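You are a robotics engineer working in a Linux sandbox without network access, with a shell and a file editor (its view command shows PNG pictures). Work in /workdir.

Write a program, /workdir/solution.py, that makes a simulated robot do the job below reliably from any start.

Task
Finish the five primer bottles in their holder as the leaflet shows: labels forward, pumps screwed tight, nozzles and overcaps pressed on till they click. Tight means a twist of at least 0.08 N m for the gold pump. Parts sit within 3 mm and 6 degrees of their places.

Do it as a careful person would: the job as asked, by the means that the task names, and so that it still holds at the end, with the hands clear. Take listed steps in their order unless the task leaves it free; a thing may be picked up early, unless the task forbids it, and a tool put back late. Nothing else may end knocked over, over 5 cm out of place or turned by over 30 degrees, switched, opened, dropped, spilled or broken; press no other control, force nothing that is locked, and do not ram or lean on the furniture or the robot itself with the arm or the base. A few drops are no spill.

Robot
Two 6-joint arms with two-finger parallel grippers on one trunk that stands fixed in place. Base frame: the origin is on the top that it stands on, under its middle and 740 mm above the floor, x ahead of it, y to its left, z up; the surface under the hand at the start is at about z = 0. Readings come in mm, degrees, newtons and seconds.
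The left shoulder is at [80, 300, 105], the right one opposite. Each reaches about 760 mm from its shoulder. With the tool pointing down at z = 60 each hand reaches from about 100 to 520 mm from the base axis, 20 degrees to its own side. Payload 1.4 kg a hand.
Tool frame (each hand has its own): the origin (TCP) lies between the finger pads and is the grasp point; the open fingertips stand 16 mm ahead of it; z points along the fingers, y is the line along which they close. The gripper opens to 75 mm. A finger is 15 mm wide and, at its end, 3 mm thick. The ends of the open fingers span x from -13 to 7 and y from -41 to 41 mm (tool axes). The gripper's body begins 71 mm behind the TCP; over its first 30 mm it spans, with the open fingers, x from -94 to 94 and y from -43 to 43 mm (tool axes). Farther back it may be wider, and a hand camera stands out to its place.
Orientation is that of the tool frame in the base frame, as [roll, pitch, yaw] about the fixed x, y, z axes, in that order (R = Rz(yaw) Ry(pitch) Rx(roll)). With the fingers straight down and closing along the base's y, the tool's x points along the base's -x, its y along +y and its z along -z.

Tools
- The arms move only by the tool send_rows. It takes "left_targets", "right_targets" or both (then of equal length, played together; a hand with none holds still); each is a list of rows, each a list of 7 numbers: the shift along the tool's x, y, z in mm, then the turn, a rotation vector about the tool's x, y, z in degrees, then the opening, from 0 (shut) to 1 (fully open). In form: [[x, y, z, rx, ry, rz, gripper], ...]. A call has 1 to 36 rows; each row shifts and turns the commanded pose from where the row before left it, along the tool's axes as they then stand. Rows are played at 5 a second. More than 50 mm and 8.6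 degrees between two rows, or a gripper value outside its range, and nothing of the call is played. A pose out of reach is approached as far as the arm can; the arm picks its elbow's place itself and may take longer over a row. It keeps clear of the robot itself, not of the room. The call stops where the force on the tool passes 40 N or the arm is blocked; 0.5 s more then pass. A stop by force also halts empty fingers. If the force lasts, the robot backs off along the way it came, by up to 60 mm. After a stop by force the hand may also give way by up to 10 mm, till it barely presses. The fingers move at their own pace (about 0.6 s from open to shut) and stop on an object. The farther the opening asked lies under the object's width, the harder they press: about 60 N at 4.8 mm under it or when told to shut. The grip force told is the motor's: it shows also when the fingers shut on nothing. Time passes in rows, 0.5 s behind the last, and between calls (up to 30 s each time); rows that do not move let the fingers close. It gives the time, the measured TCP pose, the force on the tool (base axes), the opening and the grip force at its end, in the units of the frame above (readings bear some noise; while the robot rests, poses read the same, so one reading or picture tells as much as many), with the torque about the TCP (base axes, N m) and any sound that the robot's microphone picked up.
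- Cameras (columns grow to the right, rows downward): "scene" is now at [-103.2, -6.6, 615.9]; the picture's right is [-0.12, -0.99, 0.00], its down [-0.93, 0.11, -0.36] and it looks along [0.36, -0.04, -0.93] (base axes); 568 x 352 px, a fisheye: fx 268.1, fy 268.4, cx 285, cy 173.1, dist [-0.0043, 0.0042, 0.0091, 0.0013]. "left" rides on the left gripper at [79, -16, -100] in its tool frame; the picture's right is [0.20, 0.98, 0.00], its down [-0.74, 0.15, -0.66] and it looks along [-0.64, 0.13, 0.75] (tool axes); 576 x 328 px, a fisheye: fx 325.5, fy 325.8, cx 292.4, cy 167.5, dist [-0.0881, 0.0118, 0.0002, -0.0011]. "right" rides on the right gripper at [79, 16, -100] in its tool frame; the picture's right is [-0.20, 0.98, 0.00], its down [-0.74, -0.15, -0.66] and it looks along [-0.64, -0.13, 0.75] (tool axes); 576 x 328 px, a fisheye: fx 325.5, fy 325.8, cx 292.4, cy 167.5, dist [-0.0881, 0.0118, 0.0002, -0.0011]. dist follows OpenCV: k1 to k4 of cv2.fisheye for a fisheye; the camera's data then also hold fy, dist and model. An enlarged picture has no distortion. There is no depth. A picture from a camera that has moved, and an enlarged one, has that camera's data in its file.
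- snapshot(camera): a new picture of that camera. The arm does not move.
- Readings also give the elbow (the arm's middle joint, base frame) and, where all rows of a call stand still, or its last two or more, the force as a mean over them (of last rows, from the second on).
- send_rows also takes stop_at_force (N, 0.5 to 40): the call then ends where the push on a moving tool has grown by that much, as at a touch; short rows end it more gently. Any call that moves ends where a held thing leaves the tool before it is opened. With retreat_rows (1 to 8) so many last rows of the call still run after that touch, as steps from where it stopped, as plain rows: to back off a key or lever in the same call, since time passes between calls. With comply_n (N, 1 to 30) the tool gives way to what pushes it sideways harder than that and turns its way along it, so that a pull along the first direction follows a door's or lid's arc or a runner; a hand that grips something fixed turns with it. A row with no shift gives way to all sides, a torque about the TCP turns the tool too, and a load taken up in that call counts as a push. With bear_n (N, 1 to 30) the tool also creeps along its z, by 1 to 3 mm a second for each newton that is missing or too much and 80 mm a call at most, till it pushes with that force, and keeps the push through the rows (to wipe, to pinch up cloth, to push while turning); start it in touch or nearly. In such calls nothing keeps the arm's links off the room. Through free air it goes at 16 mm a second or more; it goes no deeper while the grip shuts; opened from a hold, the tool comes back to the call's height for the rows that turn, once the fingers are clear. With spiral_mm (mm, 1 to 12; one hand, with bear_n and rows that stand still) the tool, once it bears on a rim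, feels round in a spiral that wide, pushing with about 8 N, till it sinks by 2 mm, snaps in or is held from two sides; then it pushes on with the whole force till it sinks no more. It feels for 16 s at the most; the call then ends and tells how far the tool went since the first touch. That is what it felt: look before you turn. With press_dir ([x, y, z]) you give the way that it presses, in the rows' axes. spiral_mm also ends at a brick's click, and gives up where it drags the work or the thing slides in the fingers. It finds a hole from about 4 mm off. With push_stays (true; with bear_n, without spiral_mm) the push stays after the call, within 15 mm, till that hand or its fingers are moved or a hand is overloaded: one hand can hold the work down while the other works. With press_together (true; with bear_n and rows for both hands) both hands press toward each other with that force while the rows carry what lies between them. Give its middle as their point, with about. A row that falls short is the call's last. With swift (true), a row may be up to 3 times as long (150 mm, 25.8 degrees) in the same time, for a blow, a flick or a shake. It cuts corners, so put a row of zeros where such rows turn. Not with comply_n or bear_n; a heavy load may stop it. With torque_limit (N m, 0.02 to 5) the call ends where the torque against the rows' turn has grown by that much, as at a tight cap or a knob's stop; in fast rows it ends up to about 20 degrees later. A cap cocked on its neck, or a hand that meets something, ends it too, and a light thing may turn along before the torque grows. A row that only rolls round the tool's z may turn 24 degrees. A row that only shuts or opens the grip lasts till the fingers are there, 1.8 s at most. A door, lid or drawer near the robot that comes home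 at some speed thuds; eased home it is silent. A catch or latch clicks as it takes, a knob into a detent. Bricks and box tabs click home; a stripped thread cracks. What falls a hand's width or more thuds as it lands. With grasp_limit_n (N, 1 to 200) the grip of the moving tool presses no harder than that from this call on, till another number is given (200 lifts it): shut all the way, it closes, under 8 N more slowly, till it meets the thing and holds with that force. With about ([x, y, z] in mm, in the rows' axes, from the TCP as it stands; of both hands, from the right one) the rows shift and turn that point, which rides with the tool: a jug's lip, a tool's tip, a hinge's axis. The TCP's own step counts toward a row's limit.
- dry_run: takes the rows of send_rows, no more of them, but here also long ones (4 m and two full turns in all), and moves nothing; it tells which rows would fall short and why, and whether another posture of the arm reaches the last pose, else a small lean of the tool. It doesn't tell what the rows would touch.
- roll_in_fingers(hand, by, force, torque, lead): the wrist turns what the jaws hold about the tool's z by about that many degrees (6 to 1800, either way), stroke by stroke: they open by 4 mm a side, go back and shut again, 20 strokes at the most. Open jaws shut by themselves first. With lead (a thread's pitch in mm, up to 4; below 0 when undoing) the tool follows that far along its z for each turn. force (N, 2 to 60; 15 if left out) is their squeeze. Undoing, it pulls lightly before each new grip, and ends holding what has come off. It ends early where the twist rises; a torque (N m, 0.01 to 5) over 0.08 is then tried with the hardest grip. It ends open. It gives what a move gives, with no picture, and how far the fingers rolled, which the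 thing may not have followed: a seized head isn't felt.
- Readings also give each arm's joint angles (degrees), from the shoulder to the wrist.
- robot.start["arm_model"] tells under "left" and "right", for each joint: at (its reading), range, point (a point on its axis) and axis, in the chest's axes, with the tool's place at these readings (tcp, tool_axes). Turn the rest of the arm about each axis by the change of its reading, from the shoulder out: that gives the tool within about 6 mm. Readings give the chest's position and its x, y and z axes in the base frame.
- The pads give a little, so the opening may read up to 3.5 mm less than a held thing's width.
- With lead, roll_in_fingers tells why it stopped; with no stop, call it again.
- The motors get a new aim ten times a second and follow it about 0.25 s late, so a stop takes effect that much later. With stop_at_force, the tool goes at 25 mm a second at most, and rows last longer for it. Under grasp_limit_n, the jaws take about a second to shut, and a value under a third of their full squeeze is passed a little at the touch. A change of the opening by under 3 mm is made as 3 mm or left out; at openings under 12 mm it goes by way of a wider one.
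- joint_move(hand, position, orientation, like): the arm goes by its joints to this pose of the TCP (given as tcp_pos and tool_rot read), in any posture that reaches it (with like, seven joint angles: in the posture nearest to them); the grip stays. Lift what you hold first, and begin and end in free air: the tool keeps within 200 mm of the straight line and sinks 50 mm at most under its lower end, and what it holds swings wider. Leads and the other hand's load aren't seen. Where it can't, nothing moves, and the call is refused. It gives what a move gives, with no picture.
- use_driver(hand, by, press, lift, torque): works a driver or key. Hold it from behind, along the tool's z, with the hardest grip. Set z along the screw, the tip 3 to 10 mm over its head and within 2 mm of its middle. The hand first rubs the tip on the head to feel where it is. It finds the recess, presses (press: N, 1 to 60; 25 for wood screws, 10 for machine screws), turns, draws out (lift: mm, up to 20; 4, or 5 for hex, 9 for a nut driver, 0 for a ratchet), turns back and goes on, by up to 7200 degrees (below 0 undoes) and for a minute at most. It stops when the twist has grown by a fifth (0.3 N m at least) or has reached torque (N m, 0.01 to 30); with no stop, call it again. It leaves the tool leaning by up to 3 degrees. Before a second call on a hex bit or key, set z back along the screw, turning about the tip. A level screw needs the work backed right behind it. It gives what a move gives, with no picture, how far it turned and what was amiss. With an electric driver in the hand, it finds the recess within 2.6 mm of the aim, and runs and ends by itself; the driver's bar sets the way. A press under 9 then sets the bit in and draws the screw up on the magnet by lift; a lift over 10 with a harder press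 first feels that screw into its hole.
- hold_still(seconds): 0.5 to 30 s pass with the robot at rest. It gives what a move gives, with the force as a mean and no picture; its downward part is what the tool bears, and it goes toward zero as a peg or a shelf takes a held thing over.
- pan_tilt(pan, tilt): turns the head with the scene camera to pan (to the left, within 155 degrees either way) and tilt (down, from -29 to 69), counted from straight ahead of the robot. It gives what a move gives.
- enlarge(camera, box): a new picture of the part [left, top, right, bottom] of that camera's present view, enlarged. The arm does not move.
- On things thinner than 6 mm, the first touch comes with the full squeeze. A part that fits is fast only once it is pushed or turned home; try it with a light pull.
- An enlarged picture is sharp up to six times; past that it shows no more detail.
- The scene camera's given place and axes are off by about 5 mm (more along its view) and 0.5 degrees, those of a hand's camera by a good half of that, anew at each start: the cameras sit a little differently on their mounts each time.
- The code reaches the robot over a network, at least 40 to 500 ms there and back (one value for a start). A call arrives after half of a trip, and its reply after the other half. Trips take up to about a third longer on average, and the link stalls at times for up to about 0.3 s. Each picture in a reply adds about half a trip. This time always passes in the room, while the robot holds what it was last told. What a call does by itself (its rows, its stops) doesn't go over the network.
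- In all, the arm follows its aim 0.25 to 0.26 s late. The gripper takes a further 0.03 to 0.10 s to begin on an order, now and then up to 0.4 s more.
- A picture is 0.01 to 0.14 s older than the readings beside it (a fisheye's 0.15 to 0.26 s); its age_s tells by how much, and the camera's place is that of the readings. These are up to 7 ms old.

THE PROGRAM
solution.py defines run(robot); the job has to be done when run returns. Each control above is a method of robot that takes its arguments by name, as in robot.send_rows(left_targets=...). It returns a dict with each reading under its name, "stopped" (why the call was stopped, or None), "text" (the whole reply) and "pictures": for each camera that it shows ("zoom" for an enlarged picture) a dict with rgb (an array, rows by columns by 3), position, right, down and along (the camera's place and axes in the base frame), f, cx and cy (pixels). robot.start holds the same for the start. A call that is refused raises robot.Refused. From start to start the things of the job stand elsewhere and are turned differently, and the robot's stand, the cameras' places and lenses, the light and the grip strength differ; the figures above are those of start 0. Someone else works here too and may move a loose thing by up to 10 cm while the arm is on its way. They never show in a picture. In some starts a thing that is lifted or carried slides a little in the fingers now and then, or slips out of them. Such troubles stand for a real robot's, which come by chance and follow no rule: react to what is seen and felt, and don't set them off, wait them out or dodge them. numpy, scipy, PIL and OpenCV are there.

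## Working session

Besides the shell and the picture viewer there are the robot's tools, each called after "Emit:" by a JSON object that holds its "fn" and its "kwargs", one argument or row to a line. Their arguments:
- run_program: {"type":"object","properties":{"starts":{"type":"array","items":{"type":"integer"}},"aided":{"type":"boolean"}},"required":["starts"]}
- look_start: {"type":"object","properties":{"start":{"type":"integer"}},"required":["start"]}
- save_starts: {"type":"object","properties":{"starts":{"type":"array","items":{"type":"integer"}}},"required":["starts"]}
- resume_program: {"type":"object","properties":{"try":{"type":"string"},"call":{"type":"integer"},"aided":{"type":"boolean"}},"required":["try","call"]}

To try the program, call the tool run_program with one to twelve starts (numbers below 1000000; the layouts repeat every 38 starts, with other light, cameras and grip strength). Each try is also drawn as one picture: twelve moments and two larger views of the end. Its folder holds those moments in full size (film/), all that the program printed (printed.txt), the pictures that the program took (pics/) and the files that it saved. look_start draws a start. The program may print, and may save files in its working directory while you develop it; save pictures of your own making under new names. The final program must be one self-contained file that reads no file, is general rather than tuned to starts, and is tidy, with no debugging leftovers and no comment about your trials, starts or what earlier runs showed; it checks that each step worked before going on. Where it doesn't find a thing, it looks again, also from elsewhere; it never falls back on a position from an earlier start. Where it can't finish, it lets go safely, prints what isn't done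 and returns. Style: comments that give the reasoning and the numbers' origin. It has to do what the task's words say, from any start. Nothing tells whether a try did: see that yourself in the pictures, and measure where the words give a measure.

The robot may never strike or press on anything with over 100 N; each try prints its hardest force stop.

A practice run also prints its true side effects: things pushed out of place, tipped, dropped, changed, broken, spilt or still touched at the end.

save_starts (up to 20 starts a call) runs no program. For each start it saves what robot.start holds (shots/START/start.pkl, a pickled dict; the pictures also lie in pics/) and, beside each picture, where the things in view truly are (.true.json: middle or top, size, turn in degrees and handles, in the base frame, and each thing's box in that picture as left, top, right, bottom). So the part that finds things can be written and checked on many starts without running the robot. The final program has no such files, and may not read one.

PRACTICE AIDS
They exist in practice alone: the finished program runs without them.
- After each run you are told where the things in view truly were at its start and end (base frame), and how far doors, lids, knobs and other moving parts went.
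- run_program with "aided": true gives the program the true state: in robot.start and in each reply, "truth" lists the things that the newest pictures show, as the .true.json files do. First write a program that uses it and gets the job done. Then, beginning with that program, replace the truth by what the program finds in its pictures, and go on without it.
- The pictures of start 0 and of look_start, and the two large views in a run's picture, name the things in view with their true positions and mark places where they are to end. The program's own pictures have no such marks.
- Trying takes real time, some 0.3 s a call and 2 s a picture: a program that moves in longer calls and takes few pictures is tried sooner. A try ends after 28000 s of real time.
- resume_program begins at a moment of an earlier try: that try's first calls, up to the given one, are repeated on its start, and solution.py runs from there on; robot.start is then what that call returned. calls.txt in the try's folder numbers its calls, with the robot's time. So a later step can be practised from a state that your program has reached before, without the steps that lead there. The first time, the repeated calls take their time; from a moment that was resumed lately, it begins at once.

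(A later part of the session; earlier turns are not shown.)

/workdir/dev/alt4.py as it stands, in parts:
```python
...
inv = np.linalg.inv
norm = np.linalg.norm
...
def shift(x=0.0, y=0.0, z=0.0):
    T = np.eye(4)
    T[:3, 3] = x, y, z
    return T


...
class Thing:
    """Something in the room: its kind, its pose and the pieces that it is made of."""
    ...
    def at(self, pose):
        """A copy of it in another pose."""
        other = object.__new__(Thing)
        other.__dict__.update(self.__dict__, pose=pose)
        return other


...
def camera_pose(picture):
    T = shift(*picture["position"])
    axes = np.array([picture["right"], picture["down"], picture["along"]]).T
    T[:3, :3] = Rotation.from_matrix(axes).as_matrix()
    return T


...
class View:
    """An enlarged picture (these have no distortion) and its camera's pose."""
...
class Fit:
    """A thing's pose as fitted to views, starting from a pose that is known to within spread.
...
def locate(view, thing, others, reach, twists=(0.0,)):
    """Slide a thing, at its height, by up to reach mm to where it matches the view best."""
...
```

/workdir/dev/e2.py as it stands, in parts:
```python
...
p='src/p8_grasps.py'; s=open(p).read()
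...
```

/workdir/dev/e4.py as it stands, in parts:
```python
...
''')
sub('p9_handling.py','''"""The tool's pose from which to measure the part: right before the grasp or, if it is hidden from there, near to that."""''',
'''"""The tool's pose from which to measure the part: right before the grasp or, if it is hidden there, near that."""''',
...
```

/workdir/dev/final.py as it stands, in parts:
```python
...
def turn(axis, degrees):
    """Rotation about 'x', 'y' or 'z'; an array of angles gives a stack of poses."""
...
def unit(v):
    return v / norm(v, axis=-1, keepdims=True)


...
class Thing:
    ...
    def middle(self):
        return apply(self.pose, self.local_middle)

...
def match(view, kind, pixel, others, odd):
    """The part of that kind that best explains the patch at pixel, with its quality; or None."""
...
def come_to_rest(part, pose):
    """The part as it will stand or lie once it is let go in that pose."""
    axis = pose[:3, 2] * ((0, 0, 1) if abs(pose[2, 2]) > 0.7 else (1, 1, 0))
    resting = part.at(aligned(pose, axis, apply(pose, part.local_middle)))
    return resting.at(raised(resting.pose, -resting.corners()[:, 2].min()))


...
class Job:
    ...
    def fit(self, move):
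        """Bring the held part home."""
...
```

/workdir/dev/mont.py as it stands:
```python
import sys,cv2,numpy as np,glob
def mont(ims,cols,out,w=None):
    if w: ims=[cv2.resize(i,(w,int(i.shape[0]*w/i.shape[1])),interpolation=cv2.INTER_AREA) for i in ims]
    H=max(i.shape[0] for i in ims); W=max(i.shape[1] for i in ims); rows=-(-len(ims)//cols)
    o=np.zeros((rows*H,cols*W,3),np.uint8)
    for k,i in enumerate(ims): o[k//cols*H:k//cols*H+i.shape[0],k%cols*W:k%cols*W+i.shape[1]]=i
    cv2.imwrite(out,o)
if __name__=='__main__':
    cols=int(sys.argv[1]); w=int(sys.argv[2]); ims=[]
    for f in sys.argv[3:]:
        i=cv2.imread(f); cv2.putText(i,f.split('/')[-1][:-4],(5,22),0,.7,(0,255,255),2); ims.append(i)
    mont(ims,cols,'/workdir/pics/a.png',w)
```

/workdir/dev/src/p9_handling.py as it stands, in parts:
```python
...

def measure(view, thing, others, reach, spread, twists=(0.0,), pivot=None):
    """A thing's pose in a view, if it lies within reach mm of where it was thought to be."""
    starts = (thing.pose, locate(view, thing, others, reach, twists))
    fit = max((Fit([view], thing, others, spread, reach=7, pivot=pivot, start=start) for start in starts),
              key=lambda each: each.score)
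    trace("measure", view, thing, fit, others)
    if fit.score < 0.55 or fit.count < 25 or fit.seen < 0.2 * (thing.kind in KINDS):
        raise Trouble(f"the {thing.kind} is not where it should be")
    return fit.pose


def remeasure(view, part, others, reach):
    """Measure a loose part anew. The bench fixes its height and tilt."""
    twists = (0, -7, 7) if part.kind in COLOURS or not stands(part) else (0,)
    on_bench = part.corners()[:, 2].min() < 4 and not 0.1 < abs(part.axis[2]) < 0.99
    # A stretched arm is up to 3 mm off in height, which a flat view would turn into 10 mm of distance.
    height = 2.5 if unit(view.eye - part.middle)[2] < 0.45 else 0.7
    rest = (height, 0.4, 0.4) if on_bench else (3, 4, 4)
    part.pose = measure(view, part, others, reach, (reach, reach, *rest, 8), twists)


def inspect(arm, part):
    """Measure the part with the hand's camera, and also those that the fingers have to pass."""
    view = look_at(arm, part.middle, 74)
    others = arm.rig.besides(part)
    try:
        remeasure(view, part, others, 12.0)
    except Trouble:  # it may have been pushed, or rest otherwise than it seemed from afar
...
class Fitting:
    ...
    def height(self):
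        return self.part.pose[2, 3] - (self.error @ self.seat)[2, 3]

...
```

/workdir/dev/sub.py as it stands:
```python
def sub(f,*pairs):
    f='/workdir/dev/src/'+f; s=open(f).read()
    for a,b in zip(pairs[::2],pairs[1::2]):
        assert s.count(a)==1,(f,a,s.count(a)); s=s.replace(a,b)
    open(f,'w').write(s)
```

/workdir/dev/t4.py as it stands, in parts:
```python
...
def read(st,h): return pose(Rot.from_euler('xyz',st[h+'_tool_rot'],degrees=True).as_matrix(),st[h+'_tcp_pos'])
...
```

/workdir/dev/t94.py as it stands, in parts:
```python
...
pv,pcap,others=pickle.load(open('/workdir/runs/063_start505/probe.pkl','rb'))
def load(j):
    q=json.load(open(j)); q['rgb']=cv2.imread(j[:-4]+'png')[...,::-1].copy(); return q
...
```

```bash
cd /workdir/dev; rm -rf src; cp -r src_run060 src; python - <<'EOF'
from sub import sub
sub('p9_handling.py',
'def measure(view, thing, others, reach, spread, twists=(0.0,), pivot=None):',
'def measure(view, thing, others, reach, spread, twists=(0.0,), pivot=None, least=0.55):',
'    if fit.score < 0.55 or fit.count < 25','    if fit.score < least or fit.count < 25',
'''    part.pose = measure(view, part, others, reach, (reach, reach, *rest, 8), twists)
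''',
'''    try:
        part.pose = measure(view, part, others, reach, (reach, reach, *rest, 8), twists)
    except Trouble:
        # A stretched arm is some 3 mm off in height. Seen from under 27 degrees, that keeps a part on the
        # bench from matching in both place and size. With its height left free, it has to match better.
        if unit(view.eye - part.middle)[2] > 0.45:
            raise
        part.pose = measure(view, part, others, reach, (reach, reach, 4, *rest[1:], 8), twists, least=0.7)
''')
EOF
python build.py final; python unused.py final.py; diff final.py final_run056.py; python t94.py
```

```text
unused []
long lines []
words []
1938c1938
< def measure(view, thing, others, reach, spread, twists=(0.0,), pivot=None, least=0.55):
---
> def measure(view, thing, others, reach, spread, twists=(0.0,), pivot=None):
1943c1943
<     if fit.score < least or fit.count < 25 or fit.seen < 0.2 * (thing.kind in KINDS):
---
>     if fit.score < 0.55 or fit.count < 25 or fit.seen < 0.2 * (thing.kind in KINDS):
1953,1960c1953
<     try:
<         part.pose = measure(view, part, others, reach, (reach, reach, *rest, 8), twists)
<     except Trouble:
<         # A stretched arm is some 3 mm off in height. Seen from under 27 degrees, that keeps a part on the
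<         # bench from matching in both place and size. With its height left free, it has to match better.
<         if unit(view.eye - part.middle)[2] > 0.45:
<             raise
<         part.pose = measure(view, part, others, reach, (reach, reach, 4, *rest[1:], 8), twists, least=0.7)
---
>     part.pose = measure(view, part, others, reach, (reach, reach, *rest, 8), twists)
height error -5.2 old: 0/11 ok, err mean 0.0 max 0.0 | new: 4/11 ok, err mean 0.8 max 1.3 |
height error -3.2 old: 0/11 ok, err mean 0.0 max 0.0 | new: 5/11 ok, err mean 0.7 max 1.0 |
height error -1.7 old: 7/11 ok, err mean 3.0 max 3.5 | new: 8/11 ok, err mean 2.8 max 3.5 |
height error +0.0 old: 11/11 ok, err mean 0.9 max 2.8 | new: 11/11 ok, err mean 0.9 max 2.8 |
height error +1.8 old: 11/11 ok, err mean 4.1 max 4.8 | new: 11/11 ok, err mean 4.1 max 4.8 |
height error +3.3 old: 11/11 ok, err mean 7.8 max 9.7 | new: 11/11 ok, err mean 7.8 max 9.7 |
height error +4.8 old: 9/11 ok, err mean 8.9 max 11.3 | new: 11/11 ok, err mean 7.8 max 11.3 |
```

```bash
cd /workdir/dev; cat > t97.py <<'EOF'
exec(open('t94.py').read().split('for dz in')[0])
for dz in (-2,0,1.5):
    out=[]
    for k in (1145,1169,1193,1353,1511,1665,1822,1987,2155,2613,2774):
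        q=load(d+f'{k}_zoom.json'); T=shift(0,0,dz)@camera_pose(q)@corr
        v=View(q,T,wood,[p.at(T@inv(pv.pose)@p.pose) for p in pv.robot_parts])
        cap=Thing('overcap',shift(*dice.normal(0,2.5,2))@shift(637,-17.5))
        loc=locate(v,cap,others,12.); ray=unit(cap.at(loc).middle-v.eye)
        same=shift(*(v.eye+ray*norm(cap.middle-v.eye)-cap.middle))@cap.pose
        out.append(tuple(int(100*Fit([v],cap,others,(12,12,4,.4,.4,8),reach=7,start=s).score) for s in (cap.pose,loc,same)))
    print(dz,out)
    # with the cap taken elsewhere: what scores does the empty bench give?
junk=[]
for k in (1145,1169,1353,1665,2613):
    q=load(d+f'{k}_zoom.json'); T=camera_pose(q)@corr; v=View(q,T,wood,[p.at(T@inv(pv.pose)@p.pose) for p in pv.robot_parts])
    for off in ((-40,-40),(30,30),(25,-30),(-30,25),(-60,-20),(20,20),(-20,-20)):
        cap=Thing('overcap',shift(637+off[0],-17.5+off[1])); loc=locate(v,cap,others,12.); ray=unit(cap.at(loc).middle-v.eye)
        same=shift(*(v.eye+ray*norm(cap.middle-v.eye)-cap.middle))@cap.pose
        f=max((Fit([v],cap,others,(12,12,4,.4,.4,8),reach=7,start=s) for s in (cap.pose,loc,same)),key=lambda f:f.score)
        junk.append((int(100*f.score),int(norm(cap.at(f.pose).middle-(637,-17.5,11.8)))))
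print(junk)
EOF
python t97.py
```

```text
-2 [(50, 65, 80), (51, 58, 82), (50, 57, 81), (45, 33, 80), (51, 80, 80), (17, 43, 81), (18, 80, 81), (52, 82, 82), (52, 57, 82), (48, 81, 80), (15, 60, 80)]
0 [(56, 82, 81), (55, 59, 82), (81, 14, 57), (50, 54, 79), (54, 81, 80), (15, 62, 81), (53, 60, 80), (15, 61, 82), (52, 59, 83), (17, 80, 80), (52, 80, 80)]
1.5 [(82, 82, 82), (37, 59, 83), (54, 61, 82), (14, 59, 80), (81, 82, 82), (22, 82, 82), (58, 81, 80), (82, 81, 82), (82, 82, 83), (17, 82, 81), (80, 80, 80)]
[(26, 52), (78, 4), (11, 50), (18, 36), (6, 82), (78, 4), (40, 21), (26, 53), (78, 3), (8, 40), (21, 48), (12, 63), (64, 3), (42, 19), (27, 52), (48, 4), (9, 36), (15, 35), (5, 81), (56, 20), (44, 19), (27, 56), (78, 5), (8, 37), (15, 34), (8, 72), (78, 4), (39, 22), (27, 53), (78, 4), (11, 52), (15, 48), (5, 80), (64, 2), (40, 20)]
```

```bash
cd /workdir/dev; rm -rf src; cp -r src_run060 src; python - <<'EOF'
from sub import sub
sub('p9_handling.py',
'''    part.pose = measure(view, part, others, reach, (reach, reach, *rest, 8), twists)
''',
'''    try:
        part.pose = measure(view, part, others, reach, (reach, reach, *rest, 8), twists)
    except Trouble:
        # A stretched arm is some 3 mm off in height. Seen from under 27 degrees, a part on the bench then
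        # cannot match in both place and size. So leave its height free, but ask for a better match.
        if unit(view.eye - part.middle)[2] > 0.45:
            raise
        slid = part.at(locate(view, part, others, reach, twists))
        as_far = view.eye + unit(slid.middle - view.eye) * norm(part.middle - view.eye)
        fit = max((Fit([view], part, others, (reach, reach, 4, *rest[1:], 8), reach=7, start=start)
                   for start in (slid.pose, shift(*as_far - slid.middle) @ slid.pose)), key=lambda each: each.score)
        if fit.score < 0.7 or fit.seen < 0.5:
            raise
        part.pose = fit.pose
''')
EOF
python build.py final; python unused.py final.py; diff final.py final_run056.py; python t94.py
cat > t98.py <<'EOF'
# the fallback must fail cleanly (Trouble only) where there is no part, for all kinds, also above the horizon or out of view
exec(open('t94.py').read().split('for dz in')[0])
import collections; c=collections.Counter()
for k in (1145,1665):
    q=load(d+f'{k}_zoom.json'); T=camera_pose(q)@corr; v=View(q,T,wood,[p.at(T@inv(pv.pose)@p.pose) for p in pv.robot_parts])
    for kind in ('overcap','nozzle','pump','pink'):
        for off in ((-40,-40),(60,60),(25,-40),(-50,25),(-80,-20),(-300,-300),(100,-200),(-20,20)):
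            for reach in (4.,12.,36.):
                pose=shift(637+off[0],-17.5+off[1])
                part=Thing(kind,pose)
                if kind=='pump': part=come_to_rest(part,pose@turn('y',90))
                r={}
                for n,M in (('old',O),('new',N)):
                    p=part.at(part.pose)
                    try: M.remeasure(v,p,others,reach); r[n]='true' if kind=='overcap' and norm(p.middle[:2]-(637,-17.5))<10 else 'false'
                    except M.Trouble: r[n]='none'
                c[kind,r['old'],r['new']]+=1
for k,n in sorted(c.items()): print(k,n)
EOF
python t98.py
```

```text
unused []
long lines []
words []
1953,1966c1953
<     try:
<         part.pose = measure(view, part, others, reach, (reach, reach, *rest, 8), twists)
<     except Trouble:
<         # A stretched arm is some 3 mm off in height. Seen from under 27 degrees, a part on the bench then
<         # cannot match in both place and size. So leave its height free, but ask for a better match.
<         if unit(view.eye - part.middle)[2] > 0.45:
<             raise
<         slid = part.at(locate(view, part, others, reach, twists))
<         as_far = view.eye + unit(slid.middle - view.eye) * norm(part.middle - view.eye)
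<         fit = max((Fit([view], part, others, (reach, reach, 4, *rest[1:], 8), reach=7, start=start)
<                    for start in (slid.pose, shift(*as_far - slid.middle) @ slid.pose)), key=lambda each: each.score)
<         if fit.score < 0.7 or fit.seen < 0.5:
<             raise
<         part.pose = fit.pose
---
>     part.pose = measure(view, part, others, reach, (reach, reach, *rest, 8), twists)
height error -5.2 old: 0/11 ok, err mean 0.0 max 0.0 | new: 11/11 ok, err mean 1.0 max 1.6 |
height error -3.2 old: 0/11 ok, err mean 0.0 max 0.0 | new: 10/11 ok, err mean 0.8 max 1.6 |
height error -1.7 old: 7/11 ok, err mean 3.0 max 3.5 | new: 11/11 ok, err mean 2.3 max 3.5 |
height error +0.0 old: 11/11 ok, err mean 0.9 max 2.8 | new: 11/11 ok, err mean 0.9 max 2.8 |
height error +1.8 old: 11/11 ok, err mean 4.1 max 4.8 | new: 11/11 ok, err mean 4.1 max 4.8 |
height error +3.3 old: 11/11 ok, err mean 7.8 max 9.7 | new: 11/11 ok, err mean 7.8 max 9.7 |
height error +4.8 old: 9/11 ok, err mean 8.9 max 11.3 | new: 11/11 ok, err mean 7.8 max 11.3 |
('nozzle', 'false', 'false') 1
('nozzle', 'none', 'none') 47
('overcap', 'none', 'none') 45
('overcap', 'none', 'true') 2
('overcap', 'true', 'true') 1
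('pink', 'none', 'none') 48
('pump', 'none', 'none') 48
```

```bash
cd /workdir; cp dev/final.py solution.py; python -c "import ast;ast.parse(open('solution.py').read())"; grep -n "open(\|pickle\|/workdir\|imwrite\|truth" solution.py
```

```text
(no output)
```

Emit:
{"fn": "run_program", "kwargs": {
  "starts": [543,700,829,954]
}}

```text
start 543: the program ran to its end; ended at 1730 s after 1090 calls; force stops 0; side effects: none; picture: runs/064_start543/film.png
truly, at the start (base frame, mm): green primer bottle middle [317.0, 446.0, 38.0], turned 74.0 degrees; yellow primer bottle middle [192.0, 420.0, 38.0], turned 139.0 degrees; orange primer bottle middle [278.0, 552.0, 38.0], turned 38.0 degrees; pink primer bottle middle [157.0, 285.0, 38.0], turned 58.0 degrees; purple primer bottle middle [424.0, 161.0, 38.0], turned -161.0 degrees; gold pump middle [581.0, -22.0, 12.0], turned -105.0 degrees; white nozzle middle [371.0, 167.0, 7.0], turned 157.0 degrees; round overcap middle [104.0, -15.0, 15.0], turned -36.0 degrees; gold pump middle [99.0, -76.0, 12.0], turned 140.0 degrees; round overcap middle [202.0, -129.0, 15.0], turned 70.0 degrees; gold pump middle [341.0, -3.0, 12.0], turned 85.0 degrees; white nozzle middle [406.0, 4.0, 7.0], turned -90.0 degrees; round overcap middle [637.0, -16.0, 15.0], turned -132.0 degrees; gold pump middle [408.0, 209.0, 12.0], turned 75.0 degrees; round overcap middle [394.0, 81.0, 15.0], turned -7.0 degrees; gold pump middle [154.0, 105.0, 12.0], turned -174.0 degrees
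truly, at the end (base frame, mm): green primer bottle middle [301.0, 320.0, 44.0], turned 90.0 degrees; yellow primer bottle middle [301.0, 260.0, 44.0], turned 91.0 degrees; orange primer bottle middle [302.0, 200.0, 44.0], turned -90.0 degrees; pink primer bottle middle [301.0, 140.0, 44.0], turned -91.0 degrees; purple primer bottle middle [301.0, 80.0, 44.0], turned 90.0 degrees; gold pump middle [302.0, 200.0, 60.0], turned -169.0 degrees; white nozzle middle [301.0, 260.0, 103.0], turned 157.0 degrees; round overcap middle [302.0, 200.0, 101.0], turned 144.0 degrees; gold pump middle [301.0, 80.0, 60.0], turned 175.0 degrees; round overcap middle [301.0, 80.0, 101.0], turned 110.0 degrees; gold pump middle [301.0, 260.0, 60.0], turned -165.0 degrees; white nozzle middle [301.0, 80.0, 103.0], turned -82.0 degrees; round overcap middle [301.0, 140.0, 101.0], turned -99.0 degrees; gold pump middle [301.0, 320.0, 60.0], turned 143.0 degrees; round overcap middle [301.0, 260.0, 101.0], turned -38.0 degrees; gold pump middle [301.0, 140.0, 60.0], turned -168.0 degrees
All five bottles are finished.

start 700: the program ran to its end; ended at 2089 s after 1211 calls; force stops 0; side effects: none; picture: runs/064_start700/film.png
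truly, at the start (base frame, mm): green primer bottle middle [314.0, 420.0, 38.0], turned 95.0 degrees; yellow primer bottle middle [256.0, 434.0, 38.0], turned -180.0 degrees; orange primer bottle middle [397.0, 552.0, 38.0], turned -91.0 degrees; pink primer bottle middle [330.0, 582.0, 38.0], turned 102.0 degrees; purple primer bottle middle [166.0, 480.0, 38.0], turned 154.0 degrees; gold pump middle [463.0, 196.0, 12.0], turned -26.0 degrees; round overcap middle [83.0, 10.0, 15.0], turned 176.0 degrees; gold pump middle [250.0, 212.0, 12.0], turned 174.0 degrees; round overcap middle [374.0, 203.0, 15.0], turned -132.0 degrees; gold pump middle [404.0, 119.0, 12.0], turned -99.0 degrees; white nozzle middle [411.0, 61.0, 7.0], turned -160.0 degrees; round overcap middle [523.0, -151.0, 15.0], turned -110.0 degrees; gold pump middle [360.0, -125.0, 12.0], turned -33.0 degrees; white nozzle middle [365.0, 260.0, 7.0], turned -168.0 degrees; round overcap middle [481.0, 51.0, 15.0], turned 91.0 degrees; gold pump middle [359.0, -83.0, 12.0], turned 86.0 degrees
truly, at the end (base frame, mm): green primer bottle middle [301.0, 320.0, 44.0], turned 90.0 degrees; yellow primer bottle middle [302.0, 259.0, 44.0], turned 90.0 degrees; orange primer bottle middle [301.0, 200.0, 44.0], turned 90.0 degrees; pink primer bottle middle [301.0, 140.0, 44.0], turned -90.0 degrees; purple primer bottle middle [301.0, 80.0, 44.0], turned 90.0 degrees; gold pump middle [302.0, 259.0, 60.0], turned -164.0 degrees; round overcap middle [301.0, 200.0, 101.0], turned 21.0 degrees; gold pump middle [301.0, 320.0, 60.0], turned 162.0 degrees; round overcap middle [301.0, 320.0, 101.0], turned 163.0 degrees; gold pump middle [301.0, 200.0, 60.0], turned -158.0 degrees; white nozzle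 middle [301.0, 200.0, 103.0], turned 168.0 degrees; round overcap middle [301.0, 80.0, 101.0], turned -46.0 degrees; gold pump middle [301.0, 80.0, 60.0], turned 157.0 degrees; white nozzle middle [301.0, 320.0, 103.0], turned -139.0 degrees; round overcap middle [302.0, 259.0, 101.0], turned 95.0 degrees; gold pump middle [301.0, 140.0, 60.0], turned -130.0 degrees
Looking again, as the pump is not where it should be.
Looking again, as the overcap did not snap on.
All five bottles are finished.

start 829: the program ran to its end; ended at 1561 s after 1038 calls; force stops 0; side effects: none; picture: runs/064_start829/film.png
truly, at the start (base frame, mm): green primer bottle middle [333.0, 616.0, 38.0], turned 41.0 degrees; yellow primer bottle middle [349.0, 417.0, 38.0], turned -152.0 degrees; orange primer bottle middle [434.0, 337.0, 38.0], turned 82.0 degrees; pink primer bottle middle [150.0, 521.0, 38.0], turned -17.0 degrees; purple primer bottle middle [486.0, 436.0, 38.0], turned -56.0 degrees; gold pump middle [290.0, -194.0, 12.0], turned 50.0 degrees; white nozzle middle [489.0, 248.0, 7.0], turned -92.0 degrees; round overcap middle [216.0, -170.0, 15.0], turned 75.0 degrees; gold pump middle [358.0, -79.0, 13.0], turned 62.0 degrees; white nozzle middle [407.0, 86.0, 7.0], turned -110.0 degrees; round overcap middle [382.0, 126.0, 15.0], turned -174.0 degrees; gold pump middle [443.0, 177.0, 12.0], turned -15.0 degrees; white nozzle middle [368.0, 204.0, 7.0], turned 22.0 degrees; round overcap middle [149.0, 62.0, 15.0], turned -89.0 degrees; gold pump middle [233.0, 160.0, 12.0], turned 169.0 degrees; white nozzle middle [458.0, 48.0, 7.0], turned -71.0 degrees
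truly, at the end (base frame, mm): green primer bottle middle [302.0, 320.0, 44.0], turned 90.0 degrees; yellow primer bottle middle [301.0, 260.0, 44.0], turned 90.0 degrees; orange primer bottle middle [301.0, 199.0, 44.0], turned 90.0 degrees; pink primer bottle middle [302.0, 140.0, 44.0], turned -90.0 degrees; purple primer bottle middle [302.0, 80.0, 44.0], turned -90.0 degrees; gold pump middle [302.0, 80.0, 60.0], turned -159.0 degrees; white nozzle middle [301.0, 260.0, 103.0], turned -162.0 degrees; round overcap middle [302.0, 80.0, 101.0], turned 80.0 degrees; gold pump middle [302.0, 140.0, 60.0], turned -151.0 degrees; white nozzle middle [302.0, 140.0, 103.0], turned -83.0 degrees; round overcap middle [302.0, 320.0, 101.0], turned 145.0 degrees; gold pump middle [302.0, 320.0, 60.0], turned 146.0 degrees; white nozzle middle [301.0, 199.0, 103.0], turned -10.0 degrees; round overcap middle [301.0, 260.0, 101.0], turned -48.0 degrees; white nozzle middle [302.0, 80.0, 103.0], turned -133.0 degrees; round overcap middle [301.0, 199.0, 101.0], turned -106.0 degrees
All five bottles are finished.

start 954: the program ran to its end; ended at 2218 s after 1185 calls; force stops 0; side effects: none; picture: runs/064_start954/film.png
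truly, at the start (base frame, mm): green primer bottle middle [325.0, 449.0, 38.0], turned -85.0 degrees; yellow primer bottle middle [284.0, 508.0, 38.0], turned 161.0 degrees; orange primer bottle middle [465.0, 311.0, 38.0], turned 64.0 degrees; pink primer bottle middle [28.0, 477.0, 38.0], turned 12.0 degrees; purple primer bottle middle [362.0, 528.0, 38.0], turned 25.0 degrees; gold pump middle [406.0, 291.0, 12.0], turned -38.0 degrees; white nozzle middle [210.0, 376.0, 7.0], turned -67.0 degrees; round overcap middle [347.0, 30.0, 15.0], turned 135.0 degrees; gold pump middle [306.0, -209.0, 12.0], turned 177.0 degrees; white nozzle middle [474.0, 384.0, 7.0], turned -128.0 degrees; round overcap middle [468.0, 156.0, 15.0], turned 46.0 degrees; gold pump middle [137.0, 12.0, 12.0], turned -176.0 degrees; round overcap middle [410.0, 134.0, 15.0], turned 33.0 degrees; gold pump middle [265.0, 41.0, 12.0], turned -154.0 degrees; white nozzle middle [476.0, 54.0, 7.0], turned -26.0 degrees; round overcap middle [435.0, -106.0, 15.0], turned -95.0 degrees
truly, at the end (base frame, mm): green primer bottle middle [302.0, 319.0, 44.0], turned -90.0 degrees; yellow primer bottle middle [301.0, 260.0, 44.0], turned 90.0 degrees; orange primer bottle middle [302.0, 199.0, 44.0], turned -90.0 degrees; pink primer bottle middle [301.0, 140.0, 44.0], turned -90.0 degrees; purple primer bottle middle [301.0, 81.0, 44.0], turned -90.0 degrees; gold pump middle [302.0, 319.0, 60.0], turned -119.0 degrees; white nozzle middle [301.0, 260.0, 103.0], turned -69.0 degrees; round overcap middle [302.0, 199.0, 101.0], turned 136.0 degrees; gold pump middle [301.0, 81.0, 60.0], turned -130.0 degrees; white nozzle middle [302.0, 319.0, 103.0], turned -96.0 degrees; round overcap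 middle [302.0, 319.0, 101.0], turned 20.0 degrees; gold pump middle [301.0, 140.0, 60.0], turned -165.0 degrees; round overcap middle [301.0, 260.0, 101.0], turned 110.0 degrees; white nozzle middle [301.0, 81.0, 103.0], turned -23.0 degrees; round overcap middle [301.0, 140.0, 101.0], turned -92.0 degrees; gold pump middle [302.0, 199.0, 60.0], turned -172.0 degrees
All five bottles are finished.
```

```bash
cd /workdir; fs=""; for s in 543 700 829 954; do f=$(ls runs/064_start$s/pics | grep png | sort -n | tail -2); for x in $f; do fs="$fs runs/064_start$s/pics/$x"; done; done; python dev/mont.py 4 400 $fs; nproc
```

```text
2
```

View /workdir/pics/a.png

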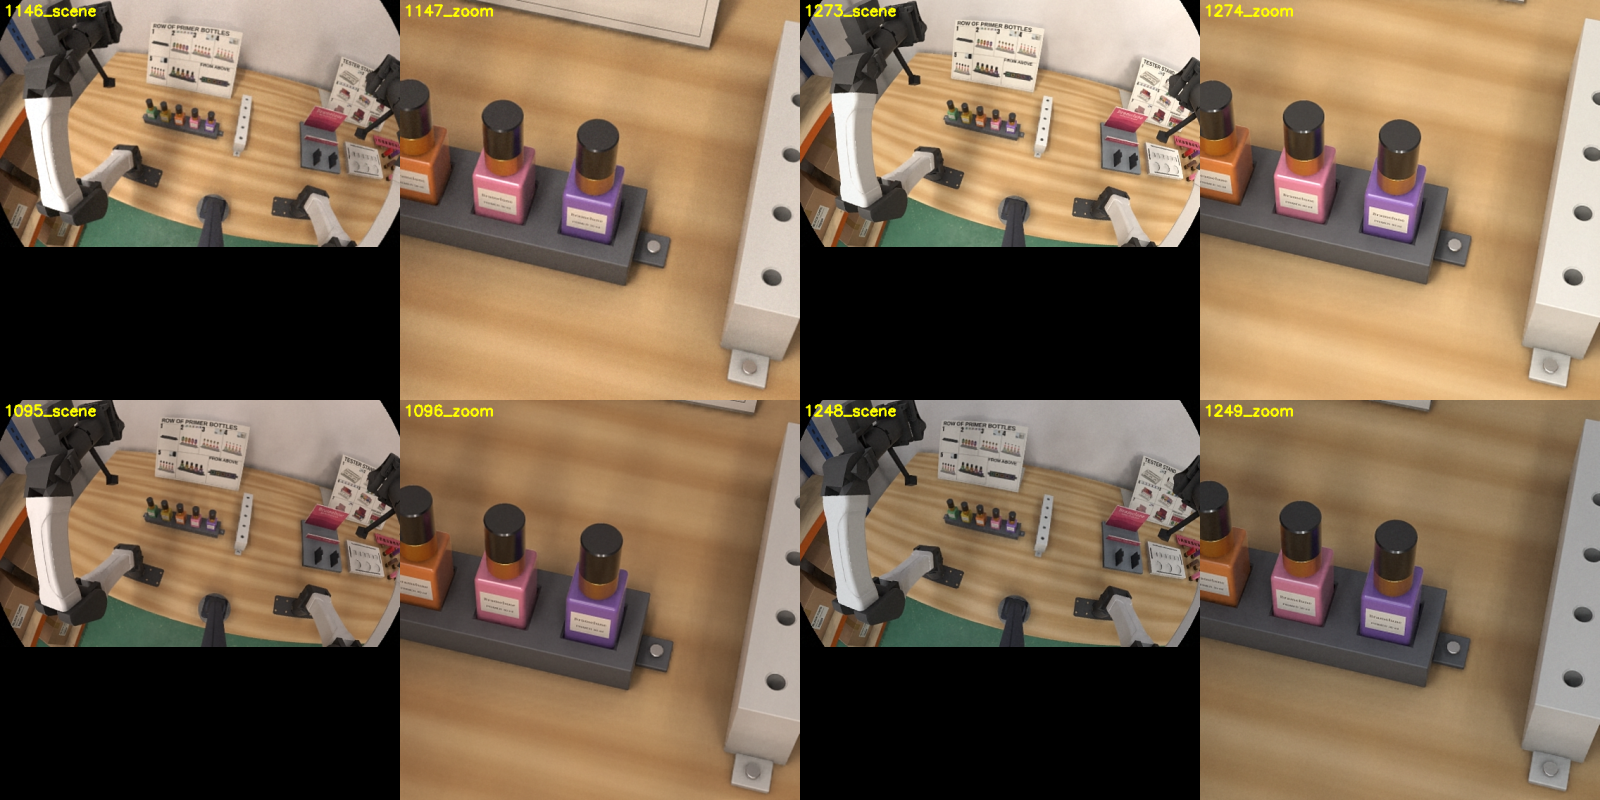

